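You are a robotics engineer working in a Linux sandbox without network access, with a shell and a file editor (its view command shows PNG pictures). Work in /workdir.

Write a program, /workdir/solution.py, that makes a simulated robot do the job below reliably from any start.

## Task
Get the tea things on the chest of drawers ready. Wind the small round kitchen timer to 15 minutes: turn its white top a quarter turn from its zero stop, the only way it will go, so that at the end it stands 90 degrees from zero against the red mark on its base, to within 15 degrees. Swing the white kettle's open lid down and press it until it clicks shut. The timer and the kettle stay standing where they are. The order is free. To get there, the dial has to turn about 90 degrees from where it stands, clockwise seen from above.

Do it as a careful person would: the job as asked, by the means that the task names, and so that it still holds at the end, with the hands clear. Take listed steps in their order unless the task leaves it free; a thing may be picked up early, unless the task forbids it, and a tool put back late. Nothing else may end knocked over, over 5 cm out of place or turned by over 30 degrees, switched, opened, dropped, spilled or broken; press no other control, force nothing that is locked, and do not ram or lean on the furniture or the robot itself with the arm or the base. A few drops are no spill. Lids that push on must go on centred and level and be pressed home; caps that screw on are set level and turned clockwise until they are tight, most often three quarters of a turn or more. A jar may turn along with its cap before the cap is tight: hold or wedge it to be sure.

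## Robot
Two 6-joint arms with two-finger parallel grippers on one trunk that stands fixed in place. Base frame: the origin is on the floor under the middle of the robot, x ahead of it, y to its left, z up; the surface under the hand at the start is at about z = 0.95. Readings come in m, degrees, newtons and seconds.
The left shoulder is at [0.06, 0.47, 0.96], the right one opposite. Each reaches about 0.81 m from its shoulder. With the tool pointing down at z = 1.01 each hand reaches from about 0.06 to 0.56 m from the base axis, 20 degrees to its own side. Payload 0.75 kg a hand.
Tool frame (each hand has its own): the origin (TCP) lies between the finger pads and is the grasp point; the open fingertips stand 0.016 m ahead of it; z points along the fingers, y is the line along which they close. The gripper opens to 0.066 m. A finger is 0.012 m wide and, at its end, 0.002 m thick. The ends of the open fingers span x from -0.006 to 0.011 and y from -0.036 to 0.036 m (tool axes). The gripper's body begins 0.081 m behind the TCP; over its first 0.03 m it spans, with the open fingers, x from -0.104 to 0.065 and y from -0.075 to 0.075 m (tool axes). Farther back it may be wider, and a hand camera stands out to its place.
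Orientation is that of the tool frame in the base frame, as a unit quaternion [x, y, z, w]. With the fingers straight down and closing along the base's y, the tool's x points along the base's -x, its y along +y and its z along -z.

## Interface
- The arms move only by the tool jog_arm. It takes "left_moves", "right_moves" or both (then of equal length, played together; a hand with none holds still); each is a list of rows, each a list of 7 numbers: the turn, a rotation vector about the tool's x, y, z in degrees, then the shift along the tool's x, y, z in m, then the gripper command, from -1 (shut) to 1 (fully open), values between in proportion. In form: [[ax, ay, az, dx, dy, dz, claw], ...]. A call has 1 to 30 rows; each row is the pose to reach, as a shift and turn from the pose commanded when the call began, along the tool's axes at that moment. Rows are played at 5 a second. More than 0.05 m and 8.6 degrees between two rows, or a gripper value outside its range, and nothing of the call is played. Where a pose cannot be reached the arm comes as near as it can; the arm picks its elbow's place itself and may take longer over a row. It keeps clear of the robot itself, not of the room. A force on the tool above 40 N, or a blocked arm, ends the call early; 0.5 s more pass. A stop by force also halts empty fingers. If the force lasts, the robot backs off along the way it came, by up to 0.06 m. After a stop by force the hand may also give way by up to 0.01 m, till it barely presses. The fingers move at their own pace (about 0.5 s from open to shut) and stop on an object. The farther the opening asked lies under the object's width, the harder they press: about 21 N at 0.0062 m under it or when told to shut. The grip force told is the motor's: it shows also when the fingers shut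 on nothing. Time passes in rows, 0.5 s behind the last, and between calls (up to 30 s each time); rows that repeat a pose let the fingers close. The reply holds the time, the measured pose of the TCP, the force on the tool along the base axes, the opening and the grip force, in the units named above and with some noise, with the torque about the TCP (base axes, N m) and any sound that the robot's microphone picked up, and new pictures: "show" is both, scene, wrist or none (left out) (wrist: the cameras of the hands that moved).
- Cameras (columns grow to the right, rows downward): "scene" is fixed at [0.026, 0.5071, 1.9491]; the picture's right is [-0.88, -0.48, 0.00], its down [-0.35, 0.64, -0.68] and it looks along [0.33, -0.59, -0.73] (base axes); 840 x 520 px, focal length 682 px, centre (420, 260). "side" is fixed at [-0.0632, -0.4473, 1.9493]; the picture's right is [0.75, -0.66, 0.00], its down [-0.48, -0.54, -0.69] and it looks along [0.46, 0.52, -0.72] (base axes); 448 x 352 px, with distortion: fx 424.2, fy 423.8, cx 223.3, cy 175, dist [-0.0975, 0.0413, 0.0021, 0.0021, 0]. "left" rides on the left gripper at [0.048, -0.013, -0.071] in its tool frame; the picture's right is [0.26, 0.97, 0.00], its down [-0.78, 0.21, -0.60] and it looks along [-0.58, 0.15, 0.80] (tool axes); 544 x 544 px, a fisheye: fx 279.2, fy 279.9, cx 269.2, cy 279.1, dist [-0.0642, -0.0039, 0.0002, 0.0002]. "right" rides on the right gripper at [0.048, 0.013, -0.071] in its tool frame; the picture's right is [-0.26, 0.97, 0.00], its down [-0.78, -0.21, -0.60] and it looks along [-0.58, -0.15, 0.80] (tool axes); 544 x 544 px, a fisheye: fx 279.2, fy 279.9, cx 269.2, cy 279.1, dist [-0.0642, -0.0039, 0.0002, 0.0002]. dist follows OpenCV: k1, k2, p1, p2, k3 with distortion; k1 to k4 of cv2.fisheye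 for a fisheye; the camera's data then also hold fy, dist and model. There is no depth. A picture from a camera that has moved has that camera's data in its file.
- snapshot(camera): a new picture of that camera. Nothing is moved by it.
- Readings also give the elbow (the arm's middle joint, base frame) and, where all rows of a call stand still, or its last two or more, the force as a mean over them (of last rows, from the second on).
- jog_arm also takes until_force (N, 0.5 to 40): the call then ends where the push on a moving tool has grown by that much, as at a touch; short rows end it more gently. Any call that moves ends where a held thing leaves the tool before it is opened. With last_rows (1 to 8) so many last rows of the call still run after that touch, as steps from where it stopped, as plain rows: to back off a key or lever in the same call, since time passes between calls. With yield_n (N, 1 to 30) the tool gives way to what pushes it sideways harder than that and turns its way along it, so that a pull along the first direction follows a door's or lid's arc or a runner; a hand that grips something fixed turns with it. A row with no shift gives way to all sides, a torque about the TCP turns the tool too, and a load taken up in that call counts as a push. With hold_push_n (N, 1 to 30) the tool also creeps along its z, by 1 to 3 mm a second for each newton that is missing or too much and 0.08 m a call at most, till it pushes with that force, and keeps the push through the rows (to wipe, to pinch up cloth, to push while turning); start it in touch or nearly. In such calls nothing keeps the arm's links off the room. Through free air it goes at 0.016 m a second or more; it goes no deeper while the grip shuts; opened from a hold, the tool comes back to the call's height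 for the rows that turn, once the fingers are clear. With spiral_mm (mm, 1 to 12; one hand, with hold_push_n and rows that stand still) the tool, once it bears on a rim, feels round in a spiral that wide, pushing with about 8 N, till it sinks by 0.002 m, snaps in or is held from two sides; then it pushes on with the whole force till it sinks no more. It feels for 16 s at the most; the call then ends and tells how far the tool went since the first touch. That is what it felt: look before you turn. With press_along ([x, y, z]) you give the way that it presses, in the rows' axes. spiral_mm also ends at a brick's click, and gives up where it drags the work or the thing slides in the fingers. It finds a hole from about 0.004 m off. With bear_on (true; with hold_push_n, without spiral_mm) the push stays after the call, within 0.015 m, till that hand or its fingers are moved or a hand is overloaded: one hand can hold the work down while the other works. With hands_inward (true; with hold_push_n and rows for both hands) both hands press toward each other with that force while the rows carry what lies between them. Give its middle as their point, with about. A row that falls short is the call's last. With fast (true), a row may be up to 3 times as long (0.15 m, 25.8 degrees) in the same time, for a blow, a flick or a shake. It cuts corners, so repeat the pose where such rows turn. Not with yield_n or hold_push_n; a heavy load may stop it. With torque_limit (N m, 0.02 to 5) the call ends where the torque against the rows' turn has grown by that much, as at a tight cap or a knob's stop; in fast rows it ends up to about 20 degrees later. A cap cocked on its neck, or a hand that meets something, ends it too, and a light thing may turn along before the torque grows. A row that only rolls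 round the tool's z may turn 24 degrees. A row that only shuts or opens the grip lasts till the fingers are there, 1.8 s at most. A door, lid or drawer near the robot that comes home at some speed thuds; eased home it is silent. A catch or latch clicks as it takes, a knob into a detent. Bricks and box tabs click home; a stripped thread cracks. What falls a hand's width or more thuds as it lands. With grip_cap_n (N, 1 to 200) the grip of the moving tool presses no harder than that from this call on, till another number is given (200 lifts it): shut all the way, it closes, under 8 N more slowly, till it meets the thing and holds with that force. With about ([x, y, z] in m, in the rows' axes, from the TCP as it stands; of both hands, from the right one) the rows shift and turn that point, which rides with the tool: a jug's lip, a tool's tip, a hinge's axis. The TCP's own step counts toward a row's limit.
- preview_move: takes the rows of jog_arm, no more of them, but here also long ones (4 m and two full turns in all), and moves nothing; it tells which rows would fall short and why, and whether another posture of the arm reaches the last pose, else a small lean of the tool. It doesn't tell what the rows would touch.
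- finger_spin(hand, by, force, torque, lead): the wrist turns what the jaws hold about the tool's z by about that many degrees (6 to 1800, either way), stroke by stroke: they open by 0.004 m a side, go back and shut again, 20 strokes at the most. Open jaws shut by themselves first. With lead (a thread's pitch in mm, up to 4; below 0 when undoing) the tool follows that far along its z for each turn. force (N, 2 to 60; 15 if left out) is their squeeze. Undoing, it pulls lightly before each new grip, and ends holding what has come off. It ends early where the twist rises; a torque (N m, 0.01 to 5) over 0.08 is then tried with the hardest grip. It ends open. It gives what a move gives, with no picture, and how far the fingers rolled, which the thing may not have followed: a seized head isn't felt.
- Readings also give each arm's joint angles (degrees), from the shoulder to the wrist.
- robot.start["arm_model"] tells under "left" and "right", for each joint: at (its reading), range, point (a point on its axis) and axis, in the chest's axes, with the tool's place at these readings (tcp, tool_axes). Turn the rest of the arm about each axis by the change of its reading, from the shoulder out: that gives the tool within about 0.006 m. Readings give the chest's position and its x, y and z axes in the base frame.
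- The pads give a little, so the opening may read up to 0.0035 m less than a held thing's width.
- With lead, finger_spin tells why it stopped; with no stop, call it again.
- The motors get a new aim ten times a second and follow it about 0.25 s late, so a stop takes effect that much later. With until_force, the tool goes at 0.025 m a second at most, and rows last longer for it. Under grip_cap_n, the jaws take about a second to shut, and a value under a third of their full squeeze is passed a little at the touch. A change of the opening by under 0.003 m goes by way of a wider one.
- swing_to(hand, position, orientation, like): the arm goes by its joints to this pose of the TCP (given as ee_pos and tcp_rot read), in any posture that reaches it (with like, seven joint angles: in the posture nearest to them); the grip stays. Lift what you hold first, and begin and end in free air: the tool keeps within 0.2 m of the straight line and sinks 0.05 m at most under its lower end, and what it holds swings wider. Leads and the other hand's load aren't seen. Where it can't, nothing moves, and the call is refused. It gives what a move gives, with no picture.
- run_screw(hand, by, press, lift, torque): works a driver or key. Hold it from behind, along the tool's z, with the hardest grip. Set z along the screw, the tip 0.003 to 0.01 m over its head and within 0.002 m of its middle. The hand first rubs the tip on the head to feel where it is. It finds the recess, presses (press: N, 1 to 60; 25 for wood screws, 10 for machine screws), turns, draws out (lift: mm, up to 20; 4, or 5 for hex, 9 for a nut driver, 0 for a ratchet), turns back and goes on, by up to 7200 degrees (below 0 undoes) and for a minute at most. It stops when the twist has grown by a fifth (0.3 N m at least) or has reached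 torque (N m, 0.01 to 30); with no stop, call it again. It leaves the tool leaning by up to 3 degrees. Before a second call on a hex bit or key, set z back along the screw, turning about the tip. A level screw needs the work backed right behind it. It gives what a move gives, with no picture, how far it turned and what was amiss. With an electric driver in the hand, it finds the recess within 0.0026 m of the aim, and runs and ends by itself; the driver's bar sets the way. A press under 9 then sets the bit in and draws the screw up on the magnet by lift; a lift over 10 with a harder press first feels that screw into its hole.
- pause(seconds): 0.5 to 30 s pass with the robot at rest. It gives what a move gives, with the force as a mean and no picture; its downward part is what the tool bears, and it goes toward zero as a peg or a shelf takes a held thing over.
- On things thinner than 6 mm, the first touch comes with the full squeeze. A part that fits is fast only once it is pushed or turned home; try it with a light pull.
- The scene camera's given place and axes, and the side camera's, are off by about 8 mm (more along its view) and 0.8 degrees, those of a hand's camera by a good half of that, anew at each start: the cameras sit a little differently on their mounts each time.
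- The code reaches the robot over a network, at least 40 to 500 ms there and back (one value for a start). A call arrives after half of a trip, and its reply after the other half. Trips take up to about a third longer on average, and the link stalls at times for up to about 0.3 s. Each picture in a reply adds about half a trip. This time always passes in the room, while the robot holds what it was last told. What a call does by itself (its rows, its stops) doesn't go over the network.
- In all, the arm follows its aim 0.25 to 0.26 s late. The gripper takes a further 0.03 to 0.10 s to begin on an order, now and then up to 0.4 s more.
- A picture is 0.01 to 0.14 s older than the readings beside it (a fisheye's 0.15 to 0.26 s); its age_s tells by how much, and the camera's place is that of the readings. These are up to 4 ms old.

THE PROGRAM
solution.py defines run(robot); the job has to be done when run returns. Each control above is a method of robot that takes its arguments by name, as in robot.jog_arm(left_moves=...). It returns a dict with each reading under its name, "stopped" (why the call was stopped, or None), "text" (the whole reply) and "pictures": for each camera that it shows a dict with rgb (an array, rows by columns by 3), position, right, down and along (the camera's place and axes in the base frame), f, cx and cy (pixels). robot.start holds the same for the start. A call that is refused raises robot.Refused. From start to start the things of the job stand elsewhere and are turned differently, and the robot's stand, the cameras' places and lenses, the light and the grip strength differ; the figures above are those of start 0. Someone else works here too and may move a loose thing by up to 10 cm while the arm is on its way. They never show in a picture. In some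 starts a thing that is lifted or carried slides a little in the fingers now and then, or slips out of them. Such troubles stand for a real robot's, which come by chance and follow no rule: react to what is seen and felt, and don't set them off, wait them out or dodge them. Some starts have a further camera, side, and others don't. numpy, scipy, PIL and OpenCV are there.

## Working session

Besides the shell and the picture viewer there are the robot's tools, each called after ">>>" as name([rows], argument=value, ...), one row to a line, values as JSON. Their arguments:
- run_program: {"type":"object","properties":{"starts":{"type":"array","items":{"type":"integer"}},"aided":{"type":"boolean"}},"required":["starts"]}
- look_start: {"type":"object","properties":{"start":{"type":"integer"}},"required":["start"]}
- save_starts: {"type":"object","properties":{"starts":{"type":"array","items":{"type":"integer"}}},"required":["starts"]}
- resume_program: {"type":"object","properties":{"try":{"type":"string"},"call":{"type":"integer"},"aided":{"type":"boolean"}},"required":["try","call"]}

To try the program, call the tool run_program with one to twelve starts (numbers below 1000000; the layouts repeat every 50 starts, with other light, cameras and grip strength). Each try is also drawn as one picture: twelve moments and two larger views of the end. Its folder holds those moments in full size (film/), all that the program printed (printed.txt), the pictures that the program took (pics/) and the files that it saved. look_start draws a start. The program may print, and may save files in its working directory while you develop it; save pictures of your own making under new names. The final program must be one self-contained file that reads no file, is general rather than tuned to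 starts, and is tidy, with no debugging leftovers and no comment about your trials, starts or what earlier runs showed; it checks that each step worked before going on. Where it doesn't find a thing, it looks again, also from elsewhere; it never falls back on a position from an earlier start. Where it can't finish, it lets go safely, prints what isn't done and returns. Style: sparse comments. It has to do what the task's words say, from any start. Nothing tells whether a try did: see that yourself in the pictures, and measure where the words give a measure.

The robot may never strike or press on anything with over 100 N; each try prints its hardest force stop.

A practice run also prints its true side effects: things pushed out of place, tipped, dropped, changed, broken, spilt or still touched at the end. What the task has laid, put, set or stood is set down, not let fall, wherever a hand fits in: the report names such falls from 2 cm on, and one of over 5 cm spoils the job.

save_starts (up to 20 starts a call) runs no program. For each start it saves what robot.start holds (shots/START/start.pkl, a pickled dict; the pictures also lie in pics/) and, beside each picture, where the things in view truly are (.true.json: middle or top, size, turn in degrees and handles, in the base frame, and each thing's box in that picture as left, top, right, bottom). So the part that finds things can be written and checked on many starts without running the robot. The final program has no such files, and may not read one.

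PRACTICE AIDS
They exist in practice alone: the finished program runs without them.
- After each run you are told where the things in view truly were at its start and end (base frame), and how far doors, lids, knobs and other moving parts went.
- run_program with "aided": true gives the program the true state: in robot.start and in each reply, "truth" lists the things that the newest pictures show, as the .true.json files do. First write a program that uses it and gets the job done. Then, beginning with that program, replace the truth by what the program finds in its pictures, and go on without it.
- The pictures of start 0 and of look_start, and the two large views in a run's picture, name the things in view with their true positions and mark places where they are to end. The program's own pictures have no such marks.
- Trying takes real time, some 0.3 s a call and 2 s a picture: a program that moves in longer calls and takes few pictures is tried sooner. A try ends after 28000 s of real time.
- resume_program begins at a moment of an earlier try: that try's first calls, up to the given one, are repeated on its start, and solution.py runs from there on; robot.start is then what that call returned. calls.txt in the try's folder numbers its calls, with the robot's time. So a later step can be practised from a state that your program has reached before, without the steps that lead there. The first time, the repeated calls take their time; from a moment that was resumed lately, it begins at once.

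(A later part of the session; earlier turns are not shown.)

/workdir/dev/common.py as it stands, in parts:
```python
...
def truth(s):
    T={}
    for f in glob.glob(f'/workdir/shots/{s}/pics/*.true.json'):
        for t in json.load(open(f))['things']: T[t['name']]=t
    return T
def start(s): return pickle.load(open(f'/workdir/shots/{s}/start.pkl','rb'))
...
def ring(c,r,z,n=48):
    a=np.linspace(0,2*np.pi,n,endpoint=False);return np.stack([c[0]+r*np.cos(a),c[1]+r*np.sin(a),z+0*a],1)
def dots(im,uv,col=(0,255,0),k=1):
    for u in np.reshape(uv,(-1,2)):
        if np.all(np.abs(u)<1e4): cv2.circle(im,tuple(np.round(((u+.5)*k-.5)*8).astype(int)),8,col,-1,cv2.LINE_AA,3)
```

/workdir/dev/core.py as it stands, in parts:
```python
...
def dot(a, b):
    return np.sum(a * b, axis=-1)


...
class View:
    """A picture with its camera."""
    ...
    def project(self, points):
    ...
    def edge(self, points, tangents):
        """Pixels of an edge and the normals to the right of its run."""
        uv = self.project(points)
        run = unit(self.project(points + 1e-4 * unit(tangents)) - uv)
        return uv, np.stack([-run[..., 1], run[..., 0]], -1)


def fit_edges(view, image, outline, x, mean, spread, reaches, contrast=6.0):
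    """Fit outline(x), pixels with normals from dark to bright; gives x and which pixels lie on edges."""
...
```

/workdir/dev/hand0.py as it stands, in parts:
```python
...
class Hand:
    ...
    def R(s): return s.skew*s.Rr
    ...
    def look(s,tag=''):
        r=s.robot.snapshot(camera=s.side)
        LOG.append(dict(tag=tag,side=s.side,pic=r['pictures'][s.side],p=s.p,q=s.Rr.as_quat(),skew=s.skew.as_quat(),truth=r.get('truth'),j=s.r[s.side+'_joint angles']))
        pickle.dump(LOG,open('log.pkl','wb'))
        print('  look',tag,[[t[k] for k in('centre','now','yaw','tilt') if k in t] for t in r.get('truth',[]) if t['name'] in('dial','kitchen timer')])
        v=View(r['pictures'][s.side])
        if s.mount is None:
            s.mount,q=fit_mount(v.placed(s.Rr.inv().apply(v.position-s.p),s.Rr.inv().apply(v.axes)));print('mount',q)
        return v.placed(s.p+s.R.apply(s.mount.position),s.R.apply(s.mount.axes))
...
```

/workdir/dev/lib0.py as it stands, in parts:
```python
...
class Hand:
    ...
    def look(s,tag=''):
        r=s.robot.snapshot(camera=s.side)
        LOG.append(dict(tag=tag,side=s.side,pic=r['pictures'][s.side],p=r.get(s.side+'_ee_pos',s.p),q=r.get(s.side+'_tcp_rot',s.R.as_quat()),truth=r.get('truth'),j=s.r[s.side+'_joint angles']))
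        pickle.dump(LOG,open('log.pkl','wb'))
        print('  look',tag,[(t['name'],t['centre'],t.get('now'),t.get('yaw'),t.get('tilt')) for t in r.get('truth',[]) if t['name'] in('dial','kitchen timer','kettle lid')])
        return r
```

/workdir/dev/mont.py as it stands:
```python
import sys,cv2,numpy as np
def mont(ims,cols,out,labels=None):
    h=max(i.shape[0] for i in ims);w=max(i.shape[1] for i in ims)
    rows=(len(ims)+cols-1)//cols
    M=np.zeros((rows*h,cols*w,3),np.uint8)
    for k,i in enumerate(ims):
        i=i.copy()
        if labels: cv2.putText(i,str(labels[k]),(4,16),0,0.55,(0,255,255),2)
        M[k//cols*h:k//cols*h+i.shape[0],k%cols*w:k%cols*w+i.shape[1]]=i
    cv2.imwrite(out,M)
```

View /workdir/dev/m0.png

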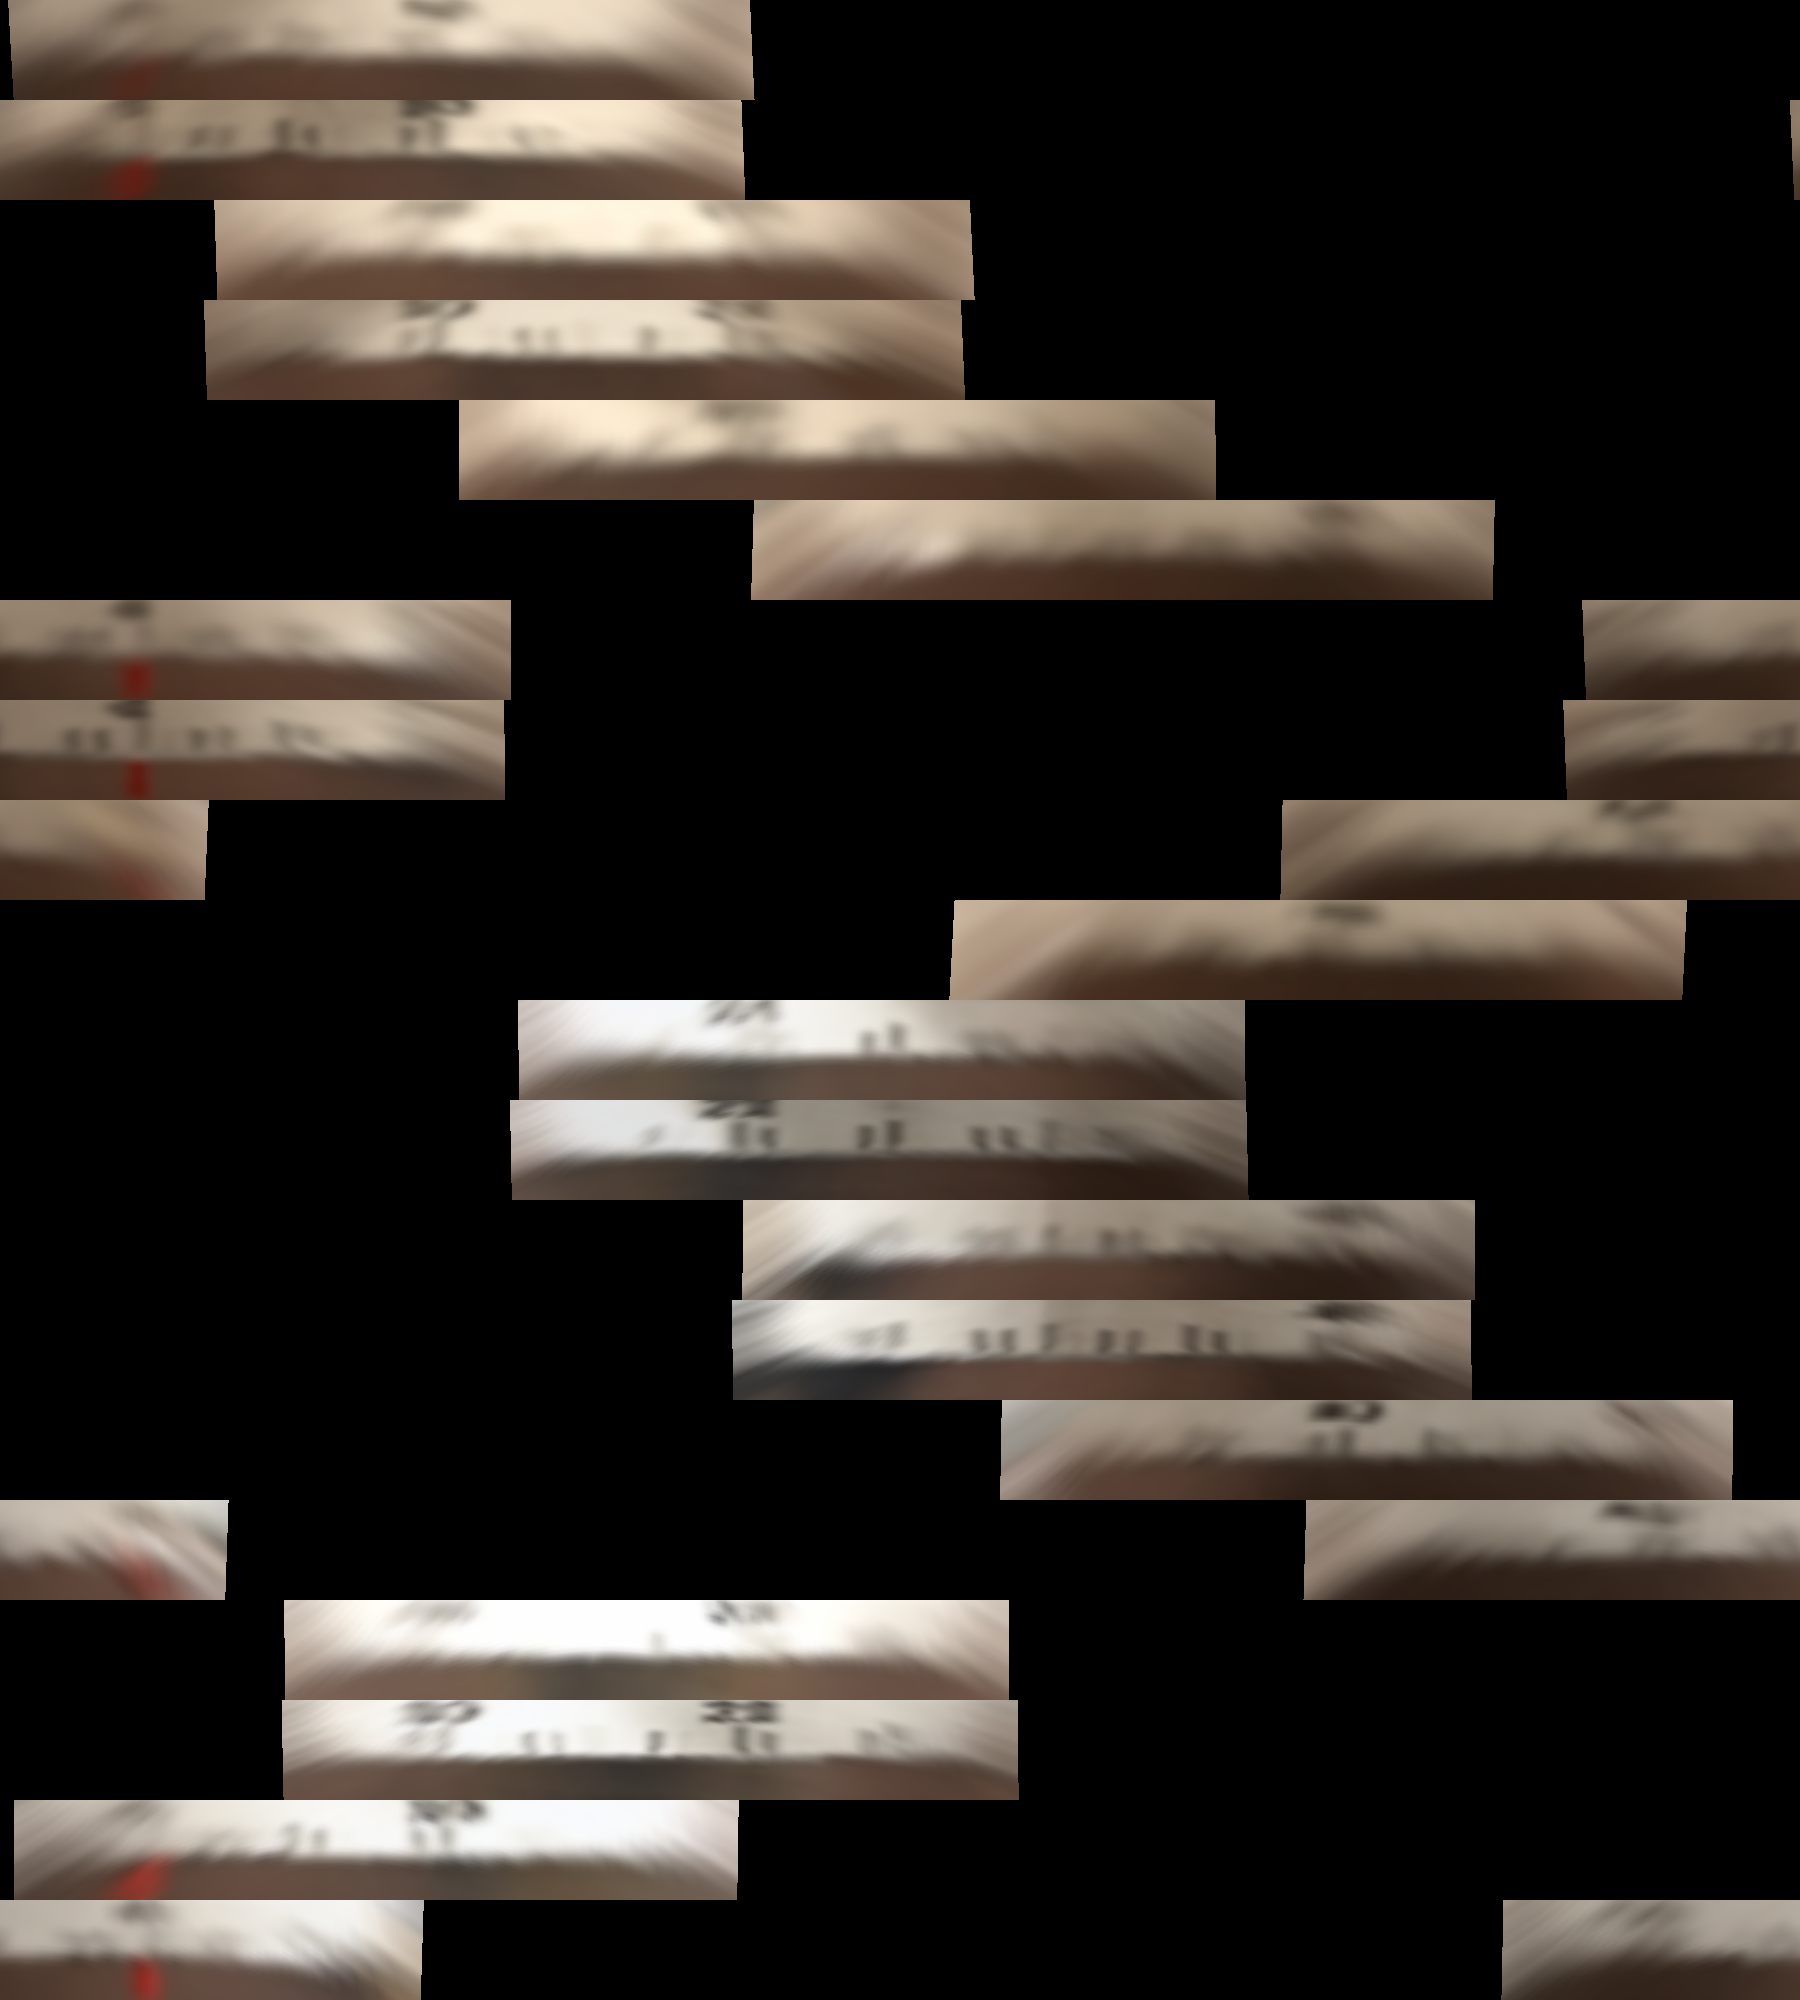

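```bash
cd /workdir/dev; cat > k1.py <<'E'
from common import *
from core import *
def lidpts(pv,a,u,v,n):
    a=np.radians(a);return pv+np.stack([v,u*np.cos(a)-n*np.sin(a),u*np.sin(a)+n*np.cos(a)],-1)
ims=[]
for s in (5,8,13,17,27,28,33,18):
    T=truth(s);v=View(start(s)['pictures']['scene']);pv=np.array(T['kettle lid']['pivot']);c=pv+[0,.062,0]
    t=np.linspace(0,2*np.pi,40,endpoint=False)
    lid=lidpts(pv,81.8,np.minimum(.062+.06*np.cos(t),.112),.06*np.sin(t),0*t+.000)
    knob=lidpts(pv,81.8,.0745+.011*np.cos(t[::4]),.011*np.sin(t[::4]),0*t[::4]+.026)
    b={t['name']:t for t in json.load(open(f'../shots/{s}/pics/000_scene.true.json'))['things']}['kettle lid']['box']
    ol=lambda x:(lambda e:(e[0]+x,e[1]*np.sign(dot(e[1],e[0]-e[0].mean(0)))[:,None]))(v.edge(lid,np.roll(lid,-1,0)-np.roll(lid,1,0)))
    u=v.project(lid);x0=np.array([b[0]+b[2],b[1]+b[3]])/2-(u.max(0)+u.min(0))/2
    x,on=fit_edges(v,v.rgb[...,0],ol,x0,x0,np.full(2,10.),(4,3))
    print(s,x)
    P=np.vstack([lid,knob,ring(c,.062,1.145),ring(c,.077,.975),ring(c,.073,.962)])
    u=v.project(P)+x;m=((u.max(0)+u.min(0))/2).astype(int)-[65,110]
    im=cv2.copyMakeBorder(start(s)['pictures']['scene']['rgb'][:,:,::-1],0,100,0,100,0)
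    im=cv2.resize(im[m[1]:m[1]+220,m[0]:m[0]+130],None,fx=3.8,fy=3.8,interpolation=cv2.INTER_CUBIC);dots(im,u-m,k=3.8);ims.append(im)
mont(ims,4,'m0.png')
ims=[]
S=np.array([[4,35,10,8],[4,-35,10,8],[0,45,-20,18],[0,-45,-20,18],[0,52,-55,28],[0,-52,-55,28],[0,50,-95,32],[0,-50,-95,32],[48,0,-85,22],[-80,0,-110,36],[0,0,-140,45],[0,0,-200,40]])/1000
for s in (5,17,9,14,3,11):
    d=start(s);v=View(d['pictures']['scene']);R=Rot.from_quat(d['right_tcp_rot']);P=R.apply(S[:,:3])+d['right_ee_pos'];u=v.project(P)
    T=truth(s);b={t['name']:t for t in json.load(open(f'../shots/{s}/pics/000_scene.true.json'))['things']}['sponge']['box']
    u+=np.array([b[0]+b[2],b[1]+b[3]])/2-v.project(np.array(T['sponge']['centre']))
    m=u.mean(0).astype(int)-[90,90];im=cv2.copyMakeBorder(d['pictures']['scene']['rgb'][:,:,::-1],100,0,0,0,0)
    im=cv2.resize(im[m[1]+100:m[1]+270,m[0]:m[0]+170],None,fx=3,fy=3,interpolation=cv2.INTER_CUBIC)
    for q,p,r in zip(u,P,S[:,3]):cv2.circle(im,tuple(((q-m)*3).astype(int)),int(3*r*v.focal[0]/((p-v.position)@v.axes[2])),(0,255,0))
    ims.append(im)
mont(ims,3,'m1.png')
E
python3 k1.py
```

```text
5 [ 4.97047773 -2.23438703]
8 [ 7.02543914 -4.39726314]
13 [5.01918506 6.47795074]
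17 [-6.08054652  9.67003607]
27 [-9.08554     0.49458794]
28 [ 5.99314144 -3.546748  ]
33 [-5.13178845 -5.58087605]
18 [-3.46576265  6.6366449 ]
```

View /workdir/dev/m0.png

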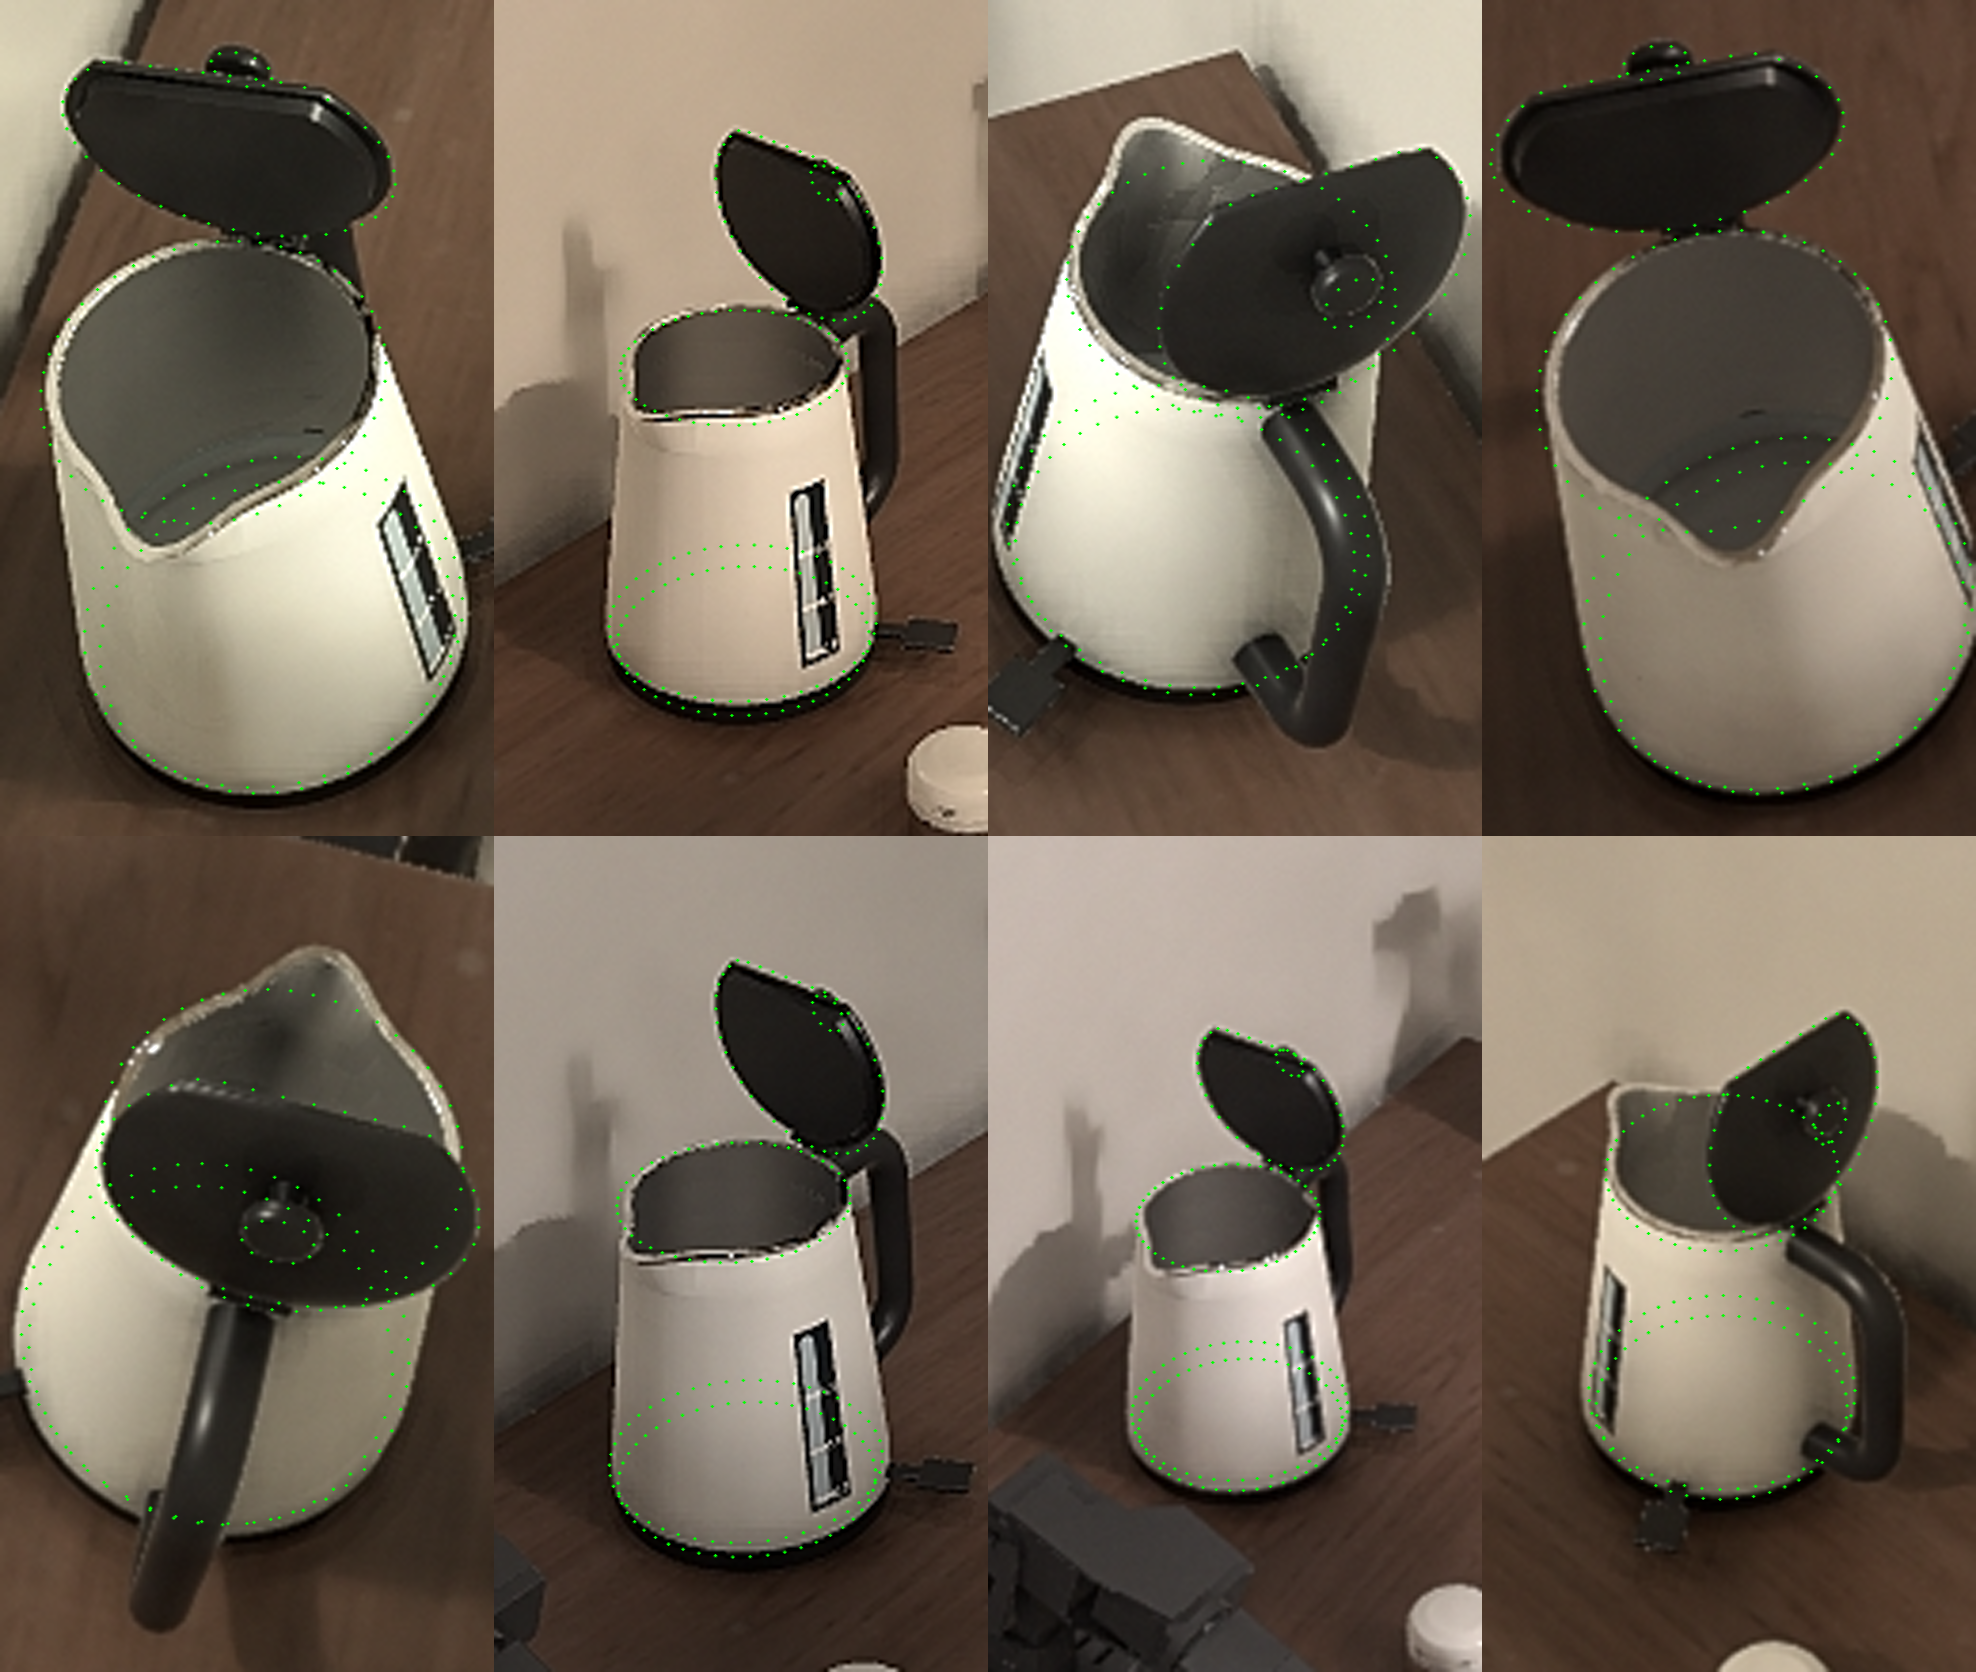

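View /workdir/dev/m1.png

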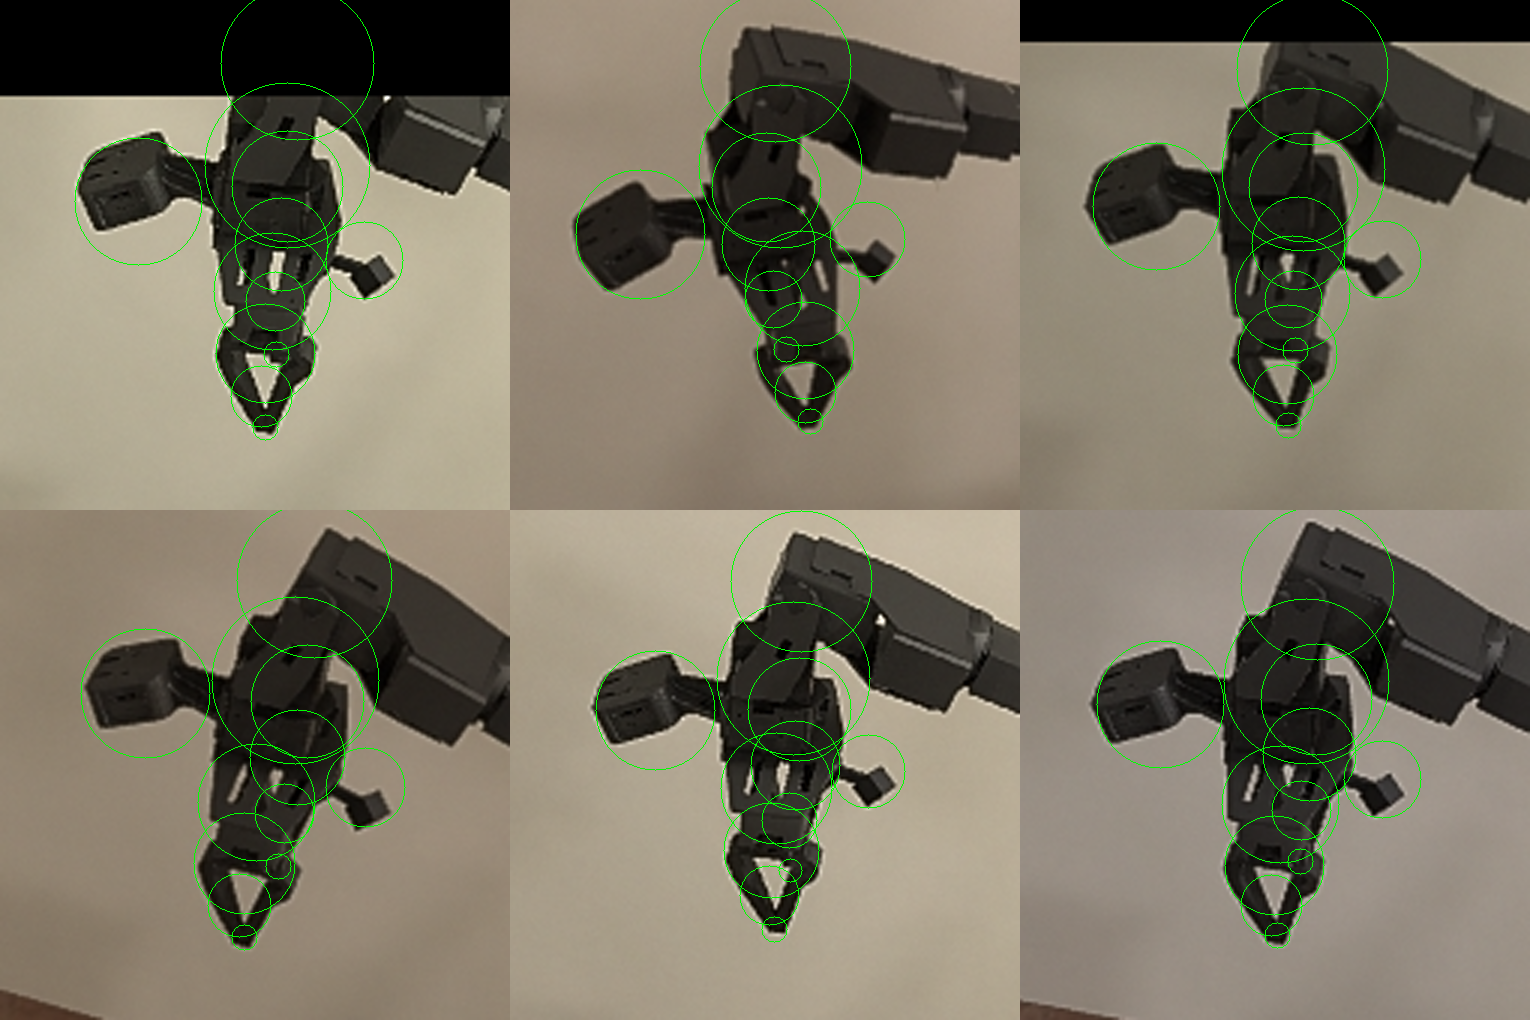

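```bash
cd /workdir; ls; ls dev runs; cat dev/core.py
```

```text
dev
pics
runs
shots
solution.py
start0
dev:
common.py
core.py
d1.pkl
d1.py
d2.py
d3.py
e1.py
e2.py
e3.py
e4.py
e5.py
f1.py
f2.py
f3.py
fingers.pkl
hand0.py
k1.py
lib0.py
m0.png
m1.png
mont.py
show.py

runs:
003_start0
004_start0
005_start25
005_start34
006_start25
007_start0
007_start25
"""Shut the kettle's lid, then wind the kitchen timer to 15 minutes."""
import copy
import itertools

import cv2
import numpy as np
from scipy.ndimage import map_coordinates
from scipy.optimize import least_squares
from scipy.spatial.transform import Rotation as Rot

UP = np.array([0.0, 0.0, 1.0])
TOP_Z = 0.95

# Outline of the open finger on the +y side (tool frame); edges are (from, to, samples).
FINGER = np.array([
    [19.7, 54.6, -36.4], [8.8, 34.8, 15.1], [9.0, 32.9, 15.3], [-0.9, 32.8, 15.2],
    [-25.8, 39.8, -52.7], [-22.7, 41.2, -58.8], [-19.7, 41.2, -59.3], [-19.2, 41.2, -61.0],
    [-19.4, 41.2, -71.3], [3.7, 41.0, -56.1], [17.7, 41.4, -55.9], [16.2, 40.1, -50.1],
    [9.7, 39.9, -43.2], [6.0, 38.8, -24.8]]) / 1000
FINGER_EDGES = [(0, 1, 14), (2, 3, 6), (3, 4, 18), (5, 6, 2), (7, 8, 4), (10, 9, 4), (12, 11, 3), (13, 12, 4)]
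TIPS = np.array([0.004, 0.0, 0.016])

DIAL_Z = TOP_Z + 0.048
DIAL_PROFILE = np.array([[31.0, -13.0], [31.1, 4.4], [28.2, 10.1], [25.0, 12.2], [20.0, 14.0]]) / 1000


def unit(v):
    return v / (np.linalg.norm(v, axis=-1, keepdims=True) + 1e-12)


def dot(a, b):
    return np.sum(a * b, axis=-1)


def sample(image, uv):
    return map_coordinates(image, [uv[..., 1], uv[..., 0]], order=1, mode="nearest")


class View:
    """A picture with its camera."""

    def __init__(self, picture):
        self.rgb = cv2.GaussianBlur(np.asarray(picture["rgb"], np.float32), (0, 0), 0.7)
        self.position = np.array(picture["position"], float)
        self.axes = np.array([picture["right"], picture["down"], picture["along"]], float)
        self.focal = np.array([picture["f"], picture.get("fy", picture["f"])], float)
        self.centre = np.array([picture["cx"], picture["cy"]], float)
        self.dist = np.array(picture.get("dist", np.zeros(5)), float)
        self.fisheye = picture.get("model") == "fisheye"

    def placed(self, position, axes):
        view = copy.copy(self)
        view.position, view.axes = position, axes
        return view

    def project(self, points):
        q = (points - self.position) @ self.axes.T
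        k = self.dist
        if self.fisheye:
            r = np.hypot(q[..., 0], q[..., 1]) + 1e-12
            t = np.minimum(np.arctan2(r, q[..., 2]), 1.8)
            xy = q[..., :2] * (t * np.polyval([*k[3::-1], 1], t * t) / r)[..., None]
        else:
            depth = np.maximum(q[..., 2], 1e-3)
            x, y = q[..., 0] / depth, q[..., 1] / depth
            r = np.minimum(x * x + y * y, 1.5)
            gain = np.polyval([k[4], k[1], k[0], 1], r)
            xy = np.stack([x * gain + 2 * k[2] * x * y + k[3] * (r + 2 * x * x),
                           y * gain + 2 * k[3] * x * y + k[2] * (r + 2 * y * y)], -1)
        return xy * self.focal + self.centre

    def shows(self, uv):
        height, width = self.rgb.shape[:2]
        inside = np.all((uv > 1) & (uv < [width - 2, height - 2]), axis=-1)
        if self.fisheye:
            inside &= np.linalg.norm(uv - self.centre, axis=-1) < self.focal[0]
        return inside

    def edge(self, points, tangents):
        """Pixels of an edge and the normals to the right of its run."""
        uv = self.project(points)
        run = unit(self.project(points + 1e-4 * unit(tangents)) - uv)
        return uv, np.stack([-run[..., 1], run[..., 0]], -1)


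def fit_edges(view, image, outline, x, mean, spread, reaches, contrast=6.0):
    """Fit outline(x), pixels with normals from dark to bright; gives x and which pixels lie on edges."""
    for reach in reaches:
        uv, normal = outline(x)
        steps = np.arange(-reach, reach + 0.01, 0.25)
        line = uv[:, None] + normal[:, None] * steps[:, None]
        rise = sample(image, line + normal[:, None]) - sample(image, line - normal[:, None])
        best = np.argmax(rise * (1 - 0.3 * (steps / max(reach, 6)) ** 2), axis=1)
        index = np.arange(len(uv))
        found = line[index, best]
        valid = (rise[index, best] > contrast) & (best > 0) & (best < len(steps) - 1) & view.shows(found)

        def misses(x):
            uv, normal = outline(x)
            return dot(uv - found, normal) * valid

        def cost(x):
            miss = misses(x) / (reach / 4)
            return np.r_[1.5 * np.sign(miss) * np.sqrt(np.log1p(miss ** 2)), (x - mean) / spread]

        x = least_squares(cost, x, x_scale=spread, max_nfev=12).x
    return x, valid & (np.abs(misses(x)) < 1.5)


def finger_outline(view):
    points = np.vstack([np.linspace(FINGER[a], FINGER[b], n + 2)[1:-1] for a, b, n in FINGER_EDGES])
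    runs = np.vstack([np.tile(FINGER[b] - FINGER[a], (n, 1)) for a, b, n in FINGER_EDGES])
    mirror = np.array([1, -1, 1])
    return np.vstack([points, points * mirror]), np.vstack([runs, -runs * mirror])


def fit_mount(view):
    """Correct a hand camera's place in the tool frame by the open fingers that it sees."""
    points, runs = finger_outline(view)
    red = view.rgb[..., 0]
    shade = np.log(red + 10)

    def mounted(x):
        return view.placed(view.position + x[:3], Rot.from_rotvec(x[3:]).apply(view.axes))

    shifts = np.array(list(itertools.product(np.linspace(-0.015, 0.015, 13), repeat=3)))
    uv, normal = view.edge(points - shifts[:, None], runs)
    score = np.clip(sample(shade, uv + 5 * normal) - sample(shade, uv - 5 * normal), -0.5, 0.5).mean(axis=1)
    x, on_edge = fit_edges(view, red, lambda x: mounted(x).edge(points, runs),
                           np.r_[shifts[score.argmax()], 0, 0, 0], np.zeros(6), np.full(6, 0.0055), (10, 6, 3, 2))
    return mounted(x), on_edge.mean()


def dial_contour(eye, centre, axis=UP, count=48):
    """Points of the dial's outline as seen from eye, with their outward normals."""
    centre = np.asarray(centre)[..., None, :]
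    distance = np.linalg.norm(centre - eye, axis=-1, keepdims=True)
    sight = (centre - eye) / distance
    across = unit(np.cross(sight, [0.6, 0.0, 0.8]))
    angle = np.linspace(0, 2 * np.pi, count, endpoint=False)[:, None]
    lean = np.minimum(0.029 / distance, 0.9)
    normal = (across * np.cos(angle) + np.cross(sight, across) * np.sin(angle)) * np.sqrt(1 - lean ** 2) - sight * lean
    rise = normal @ axis
    outward = normal - rise[..., None] * axis
    corner = DIAL_PROFILE[np.argmax(np.stack([np.linalg.norm(outward, axis=-1), rise], -1) @ DIAL_PROFILE.T, axis=-1)]
    return centre + unit(outward) * corner[..., :1] + axis * corner[..., 1:], normal


def dial_outline(view, centre, axis=UP):
    points, normal = dial_contour(view.position, centre, axis, 64)
    return view.edge(points, np.cross(points - view.position, normal))


def dial_scores(view, centres):
    """How much each place looks like a white knob on brown wood."""
    points, _ = dial_contour(view.position, centres, count=16)
    middle = view.project(centres)[:, None]
    spokes = view.project(points) - middle
    blue = np.log(view.rgb[..., 2] + 10)
    warmth = np.log(view.rgb[..., 0] + 10) - np.log(view.rgb[..., 1] + 10)
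    inner, outer = middle + 0.75 * spokes, middle + 1.25 * spokes
    white = np.minimum(sample(blue, inner), sample(blue, middle + 0.3 * spokes))
    step = np.clip((white - sample(blue, outer)) / 0.7, -1, 1)
    brown = np.clip((sample(warmth, outer) - sample(warmth, inner)) / 0.1, -1, 1)
    return ((0.7 * step + 0.3 * brown) * view.shows(outer)).mean(axis=1)
```

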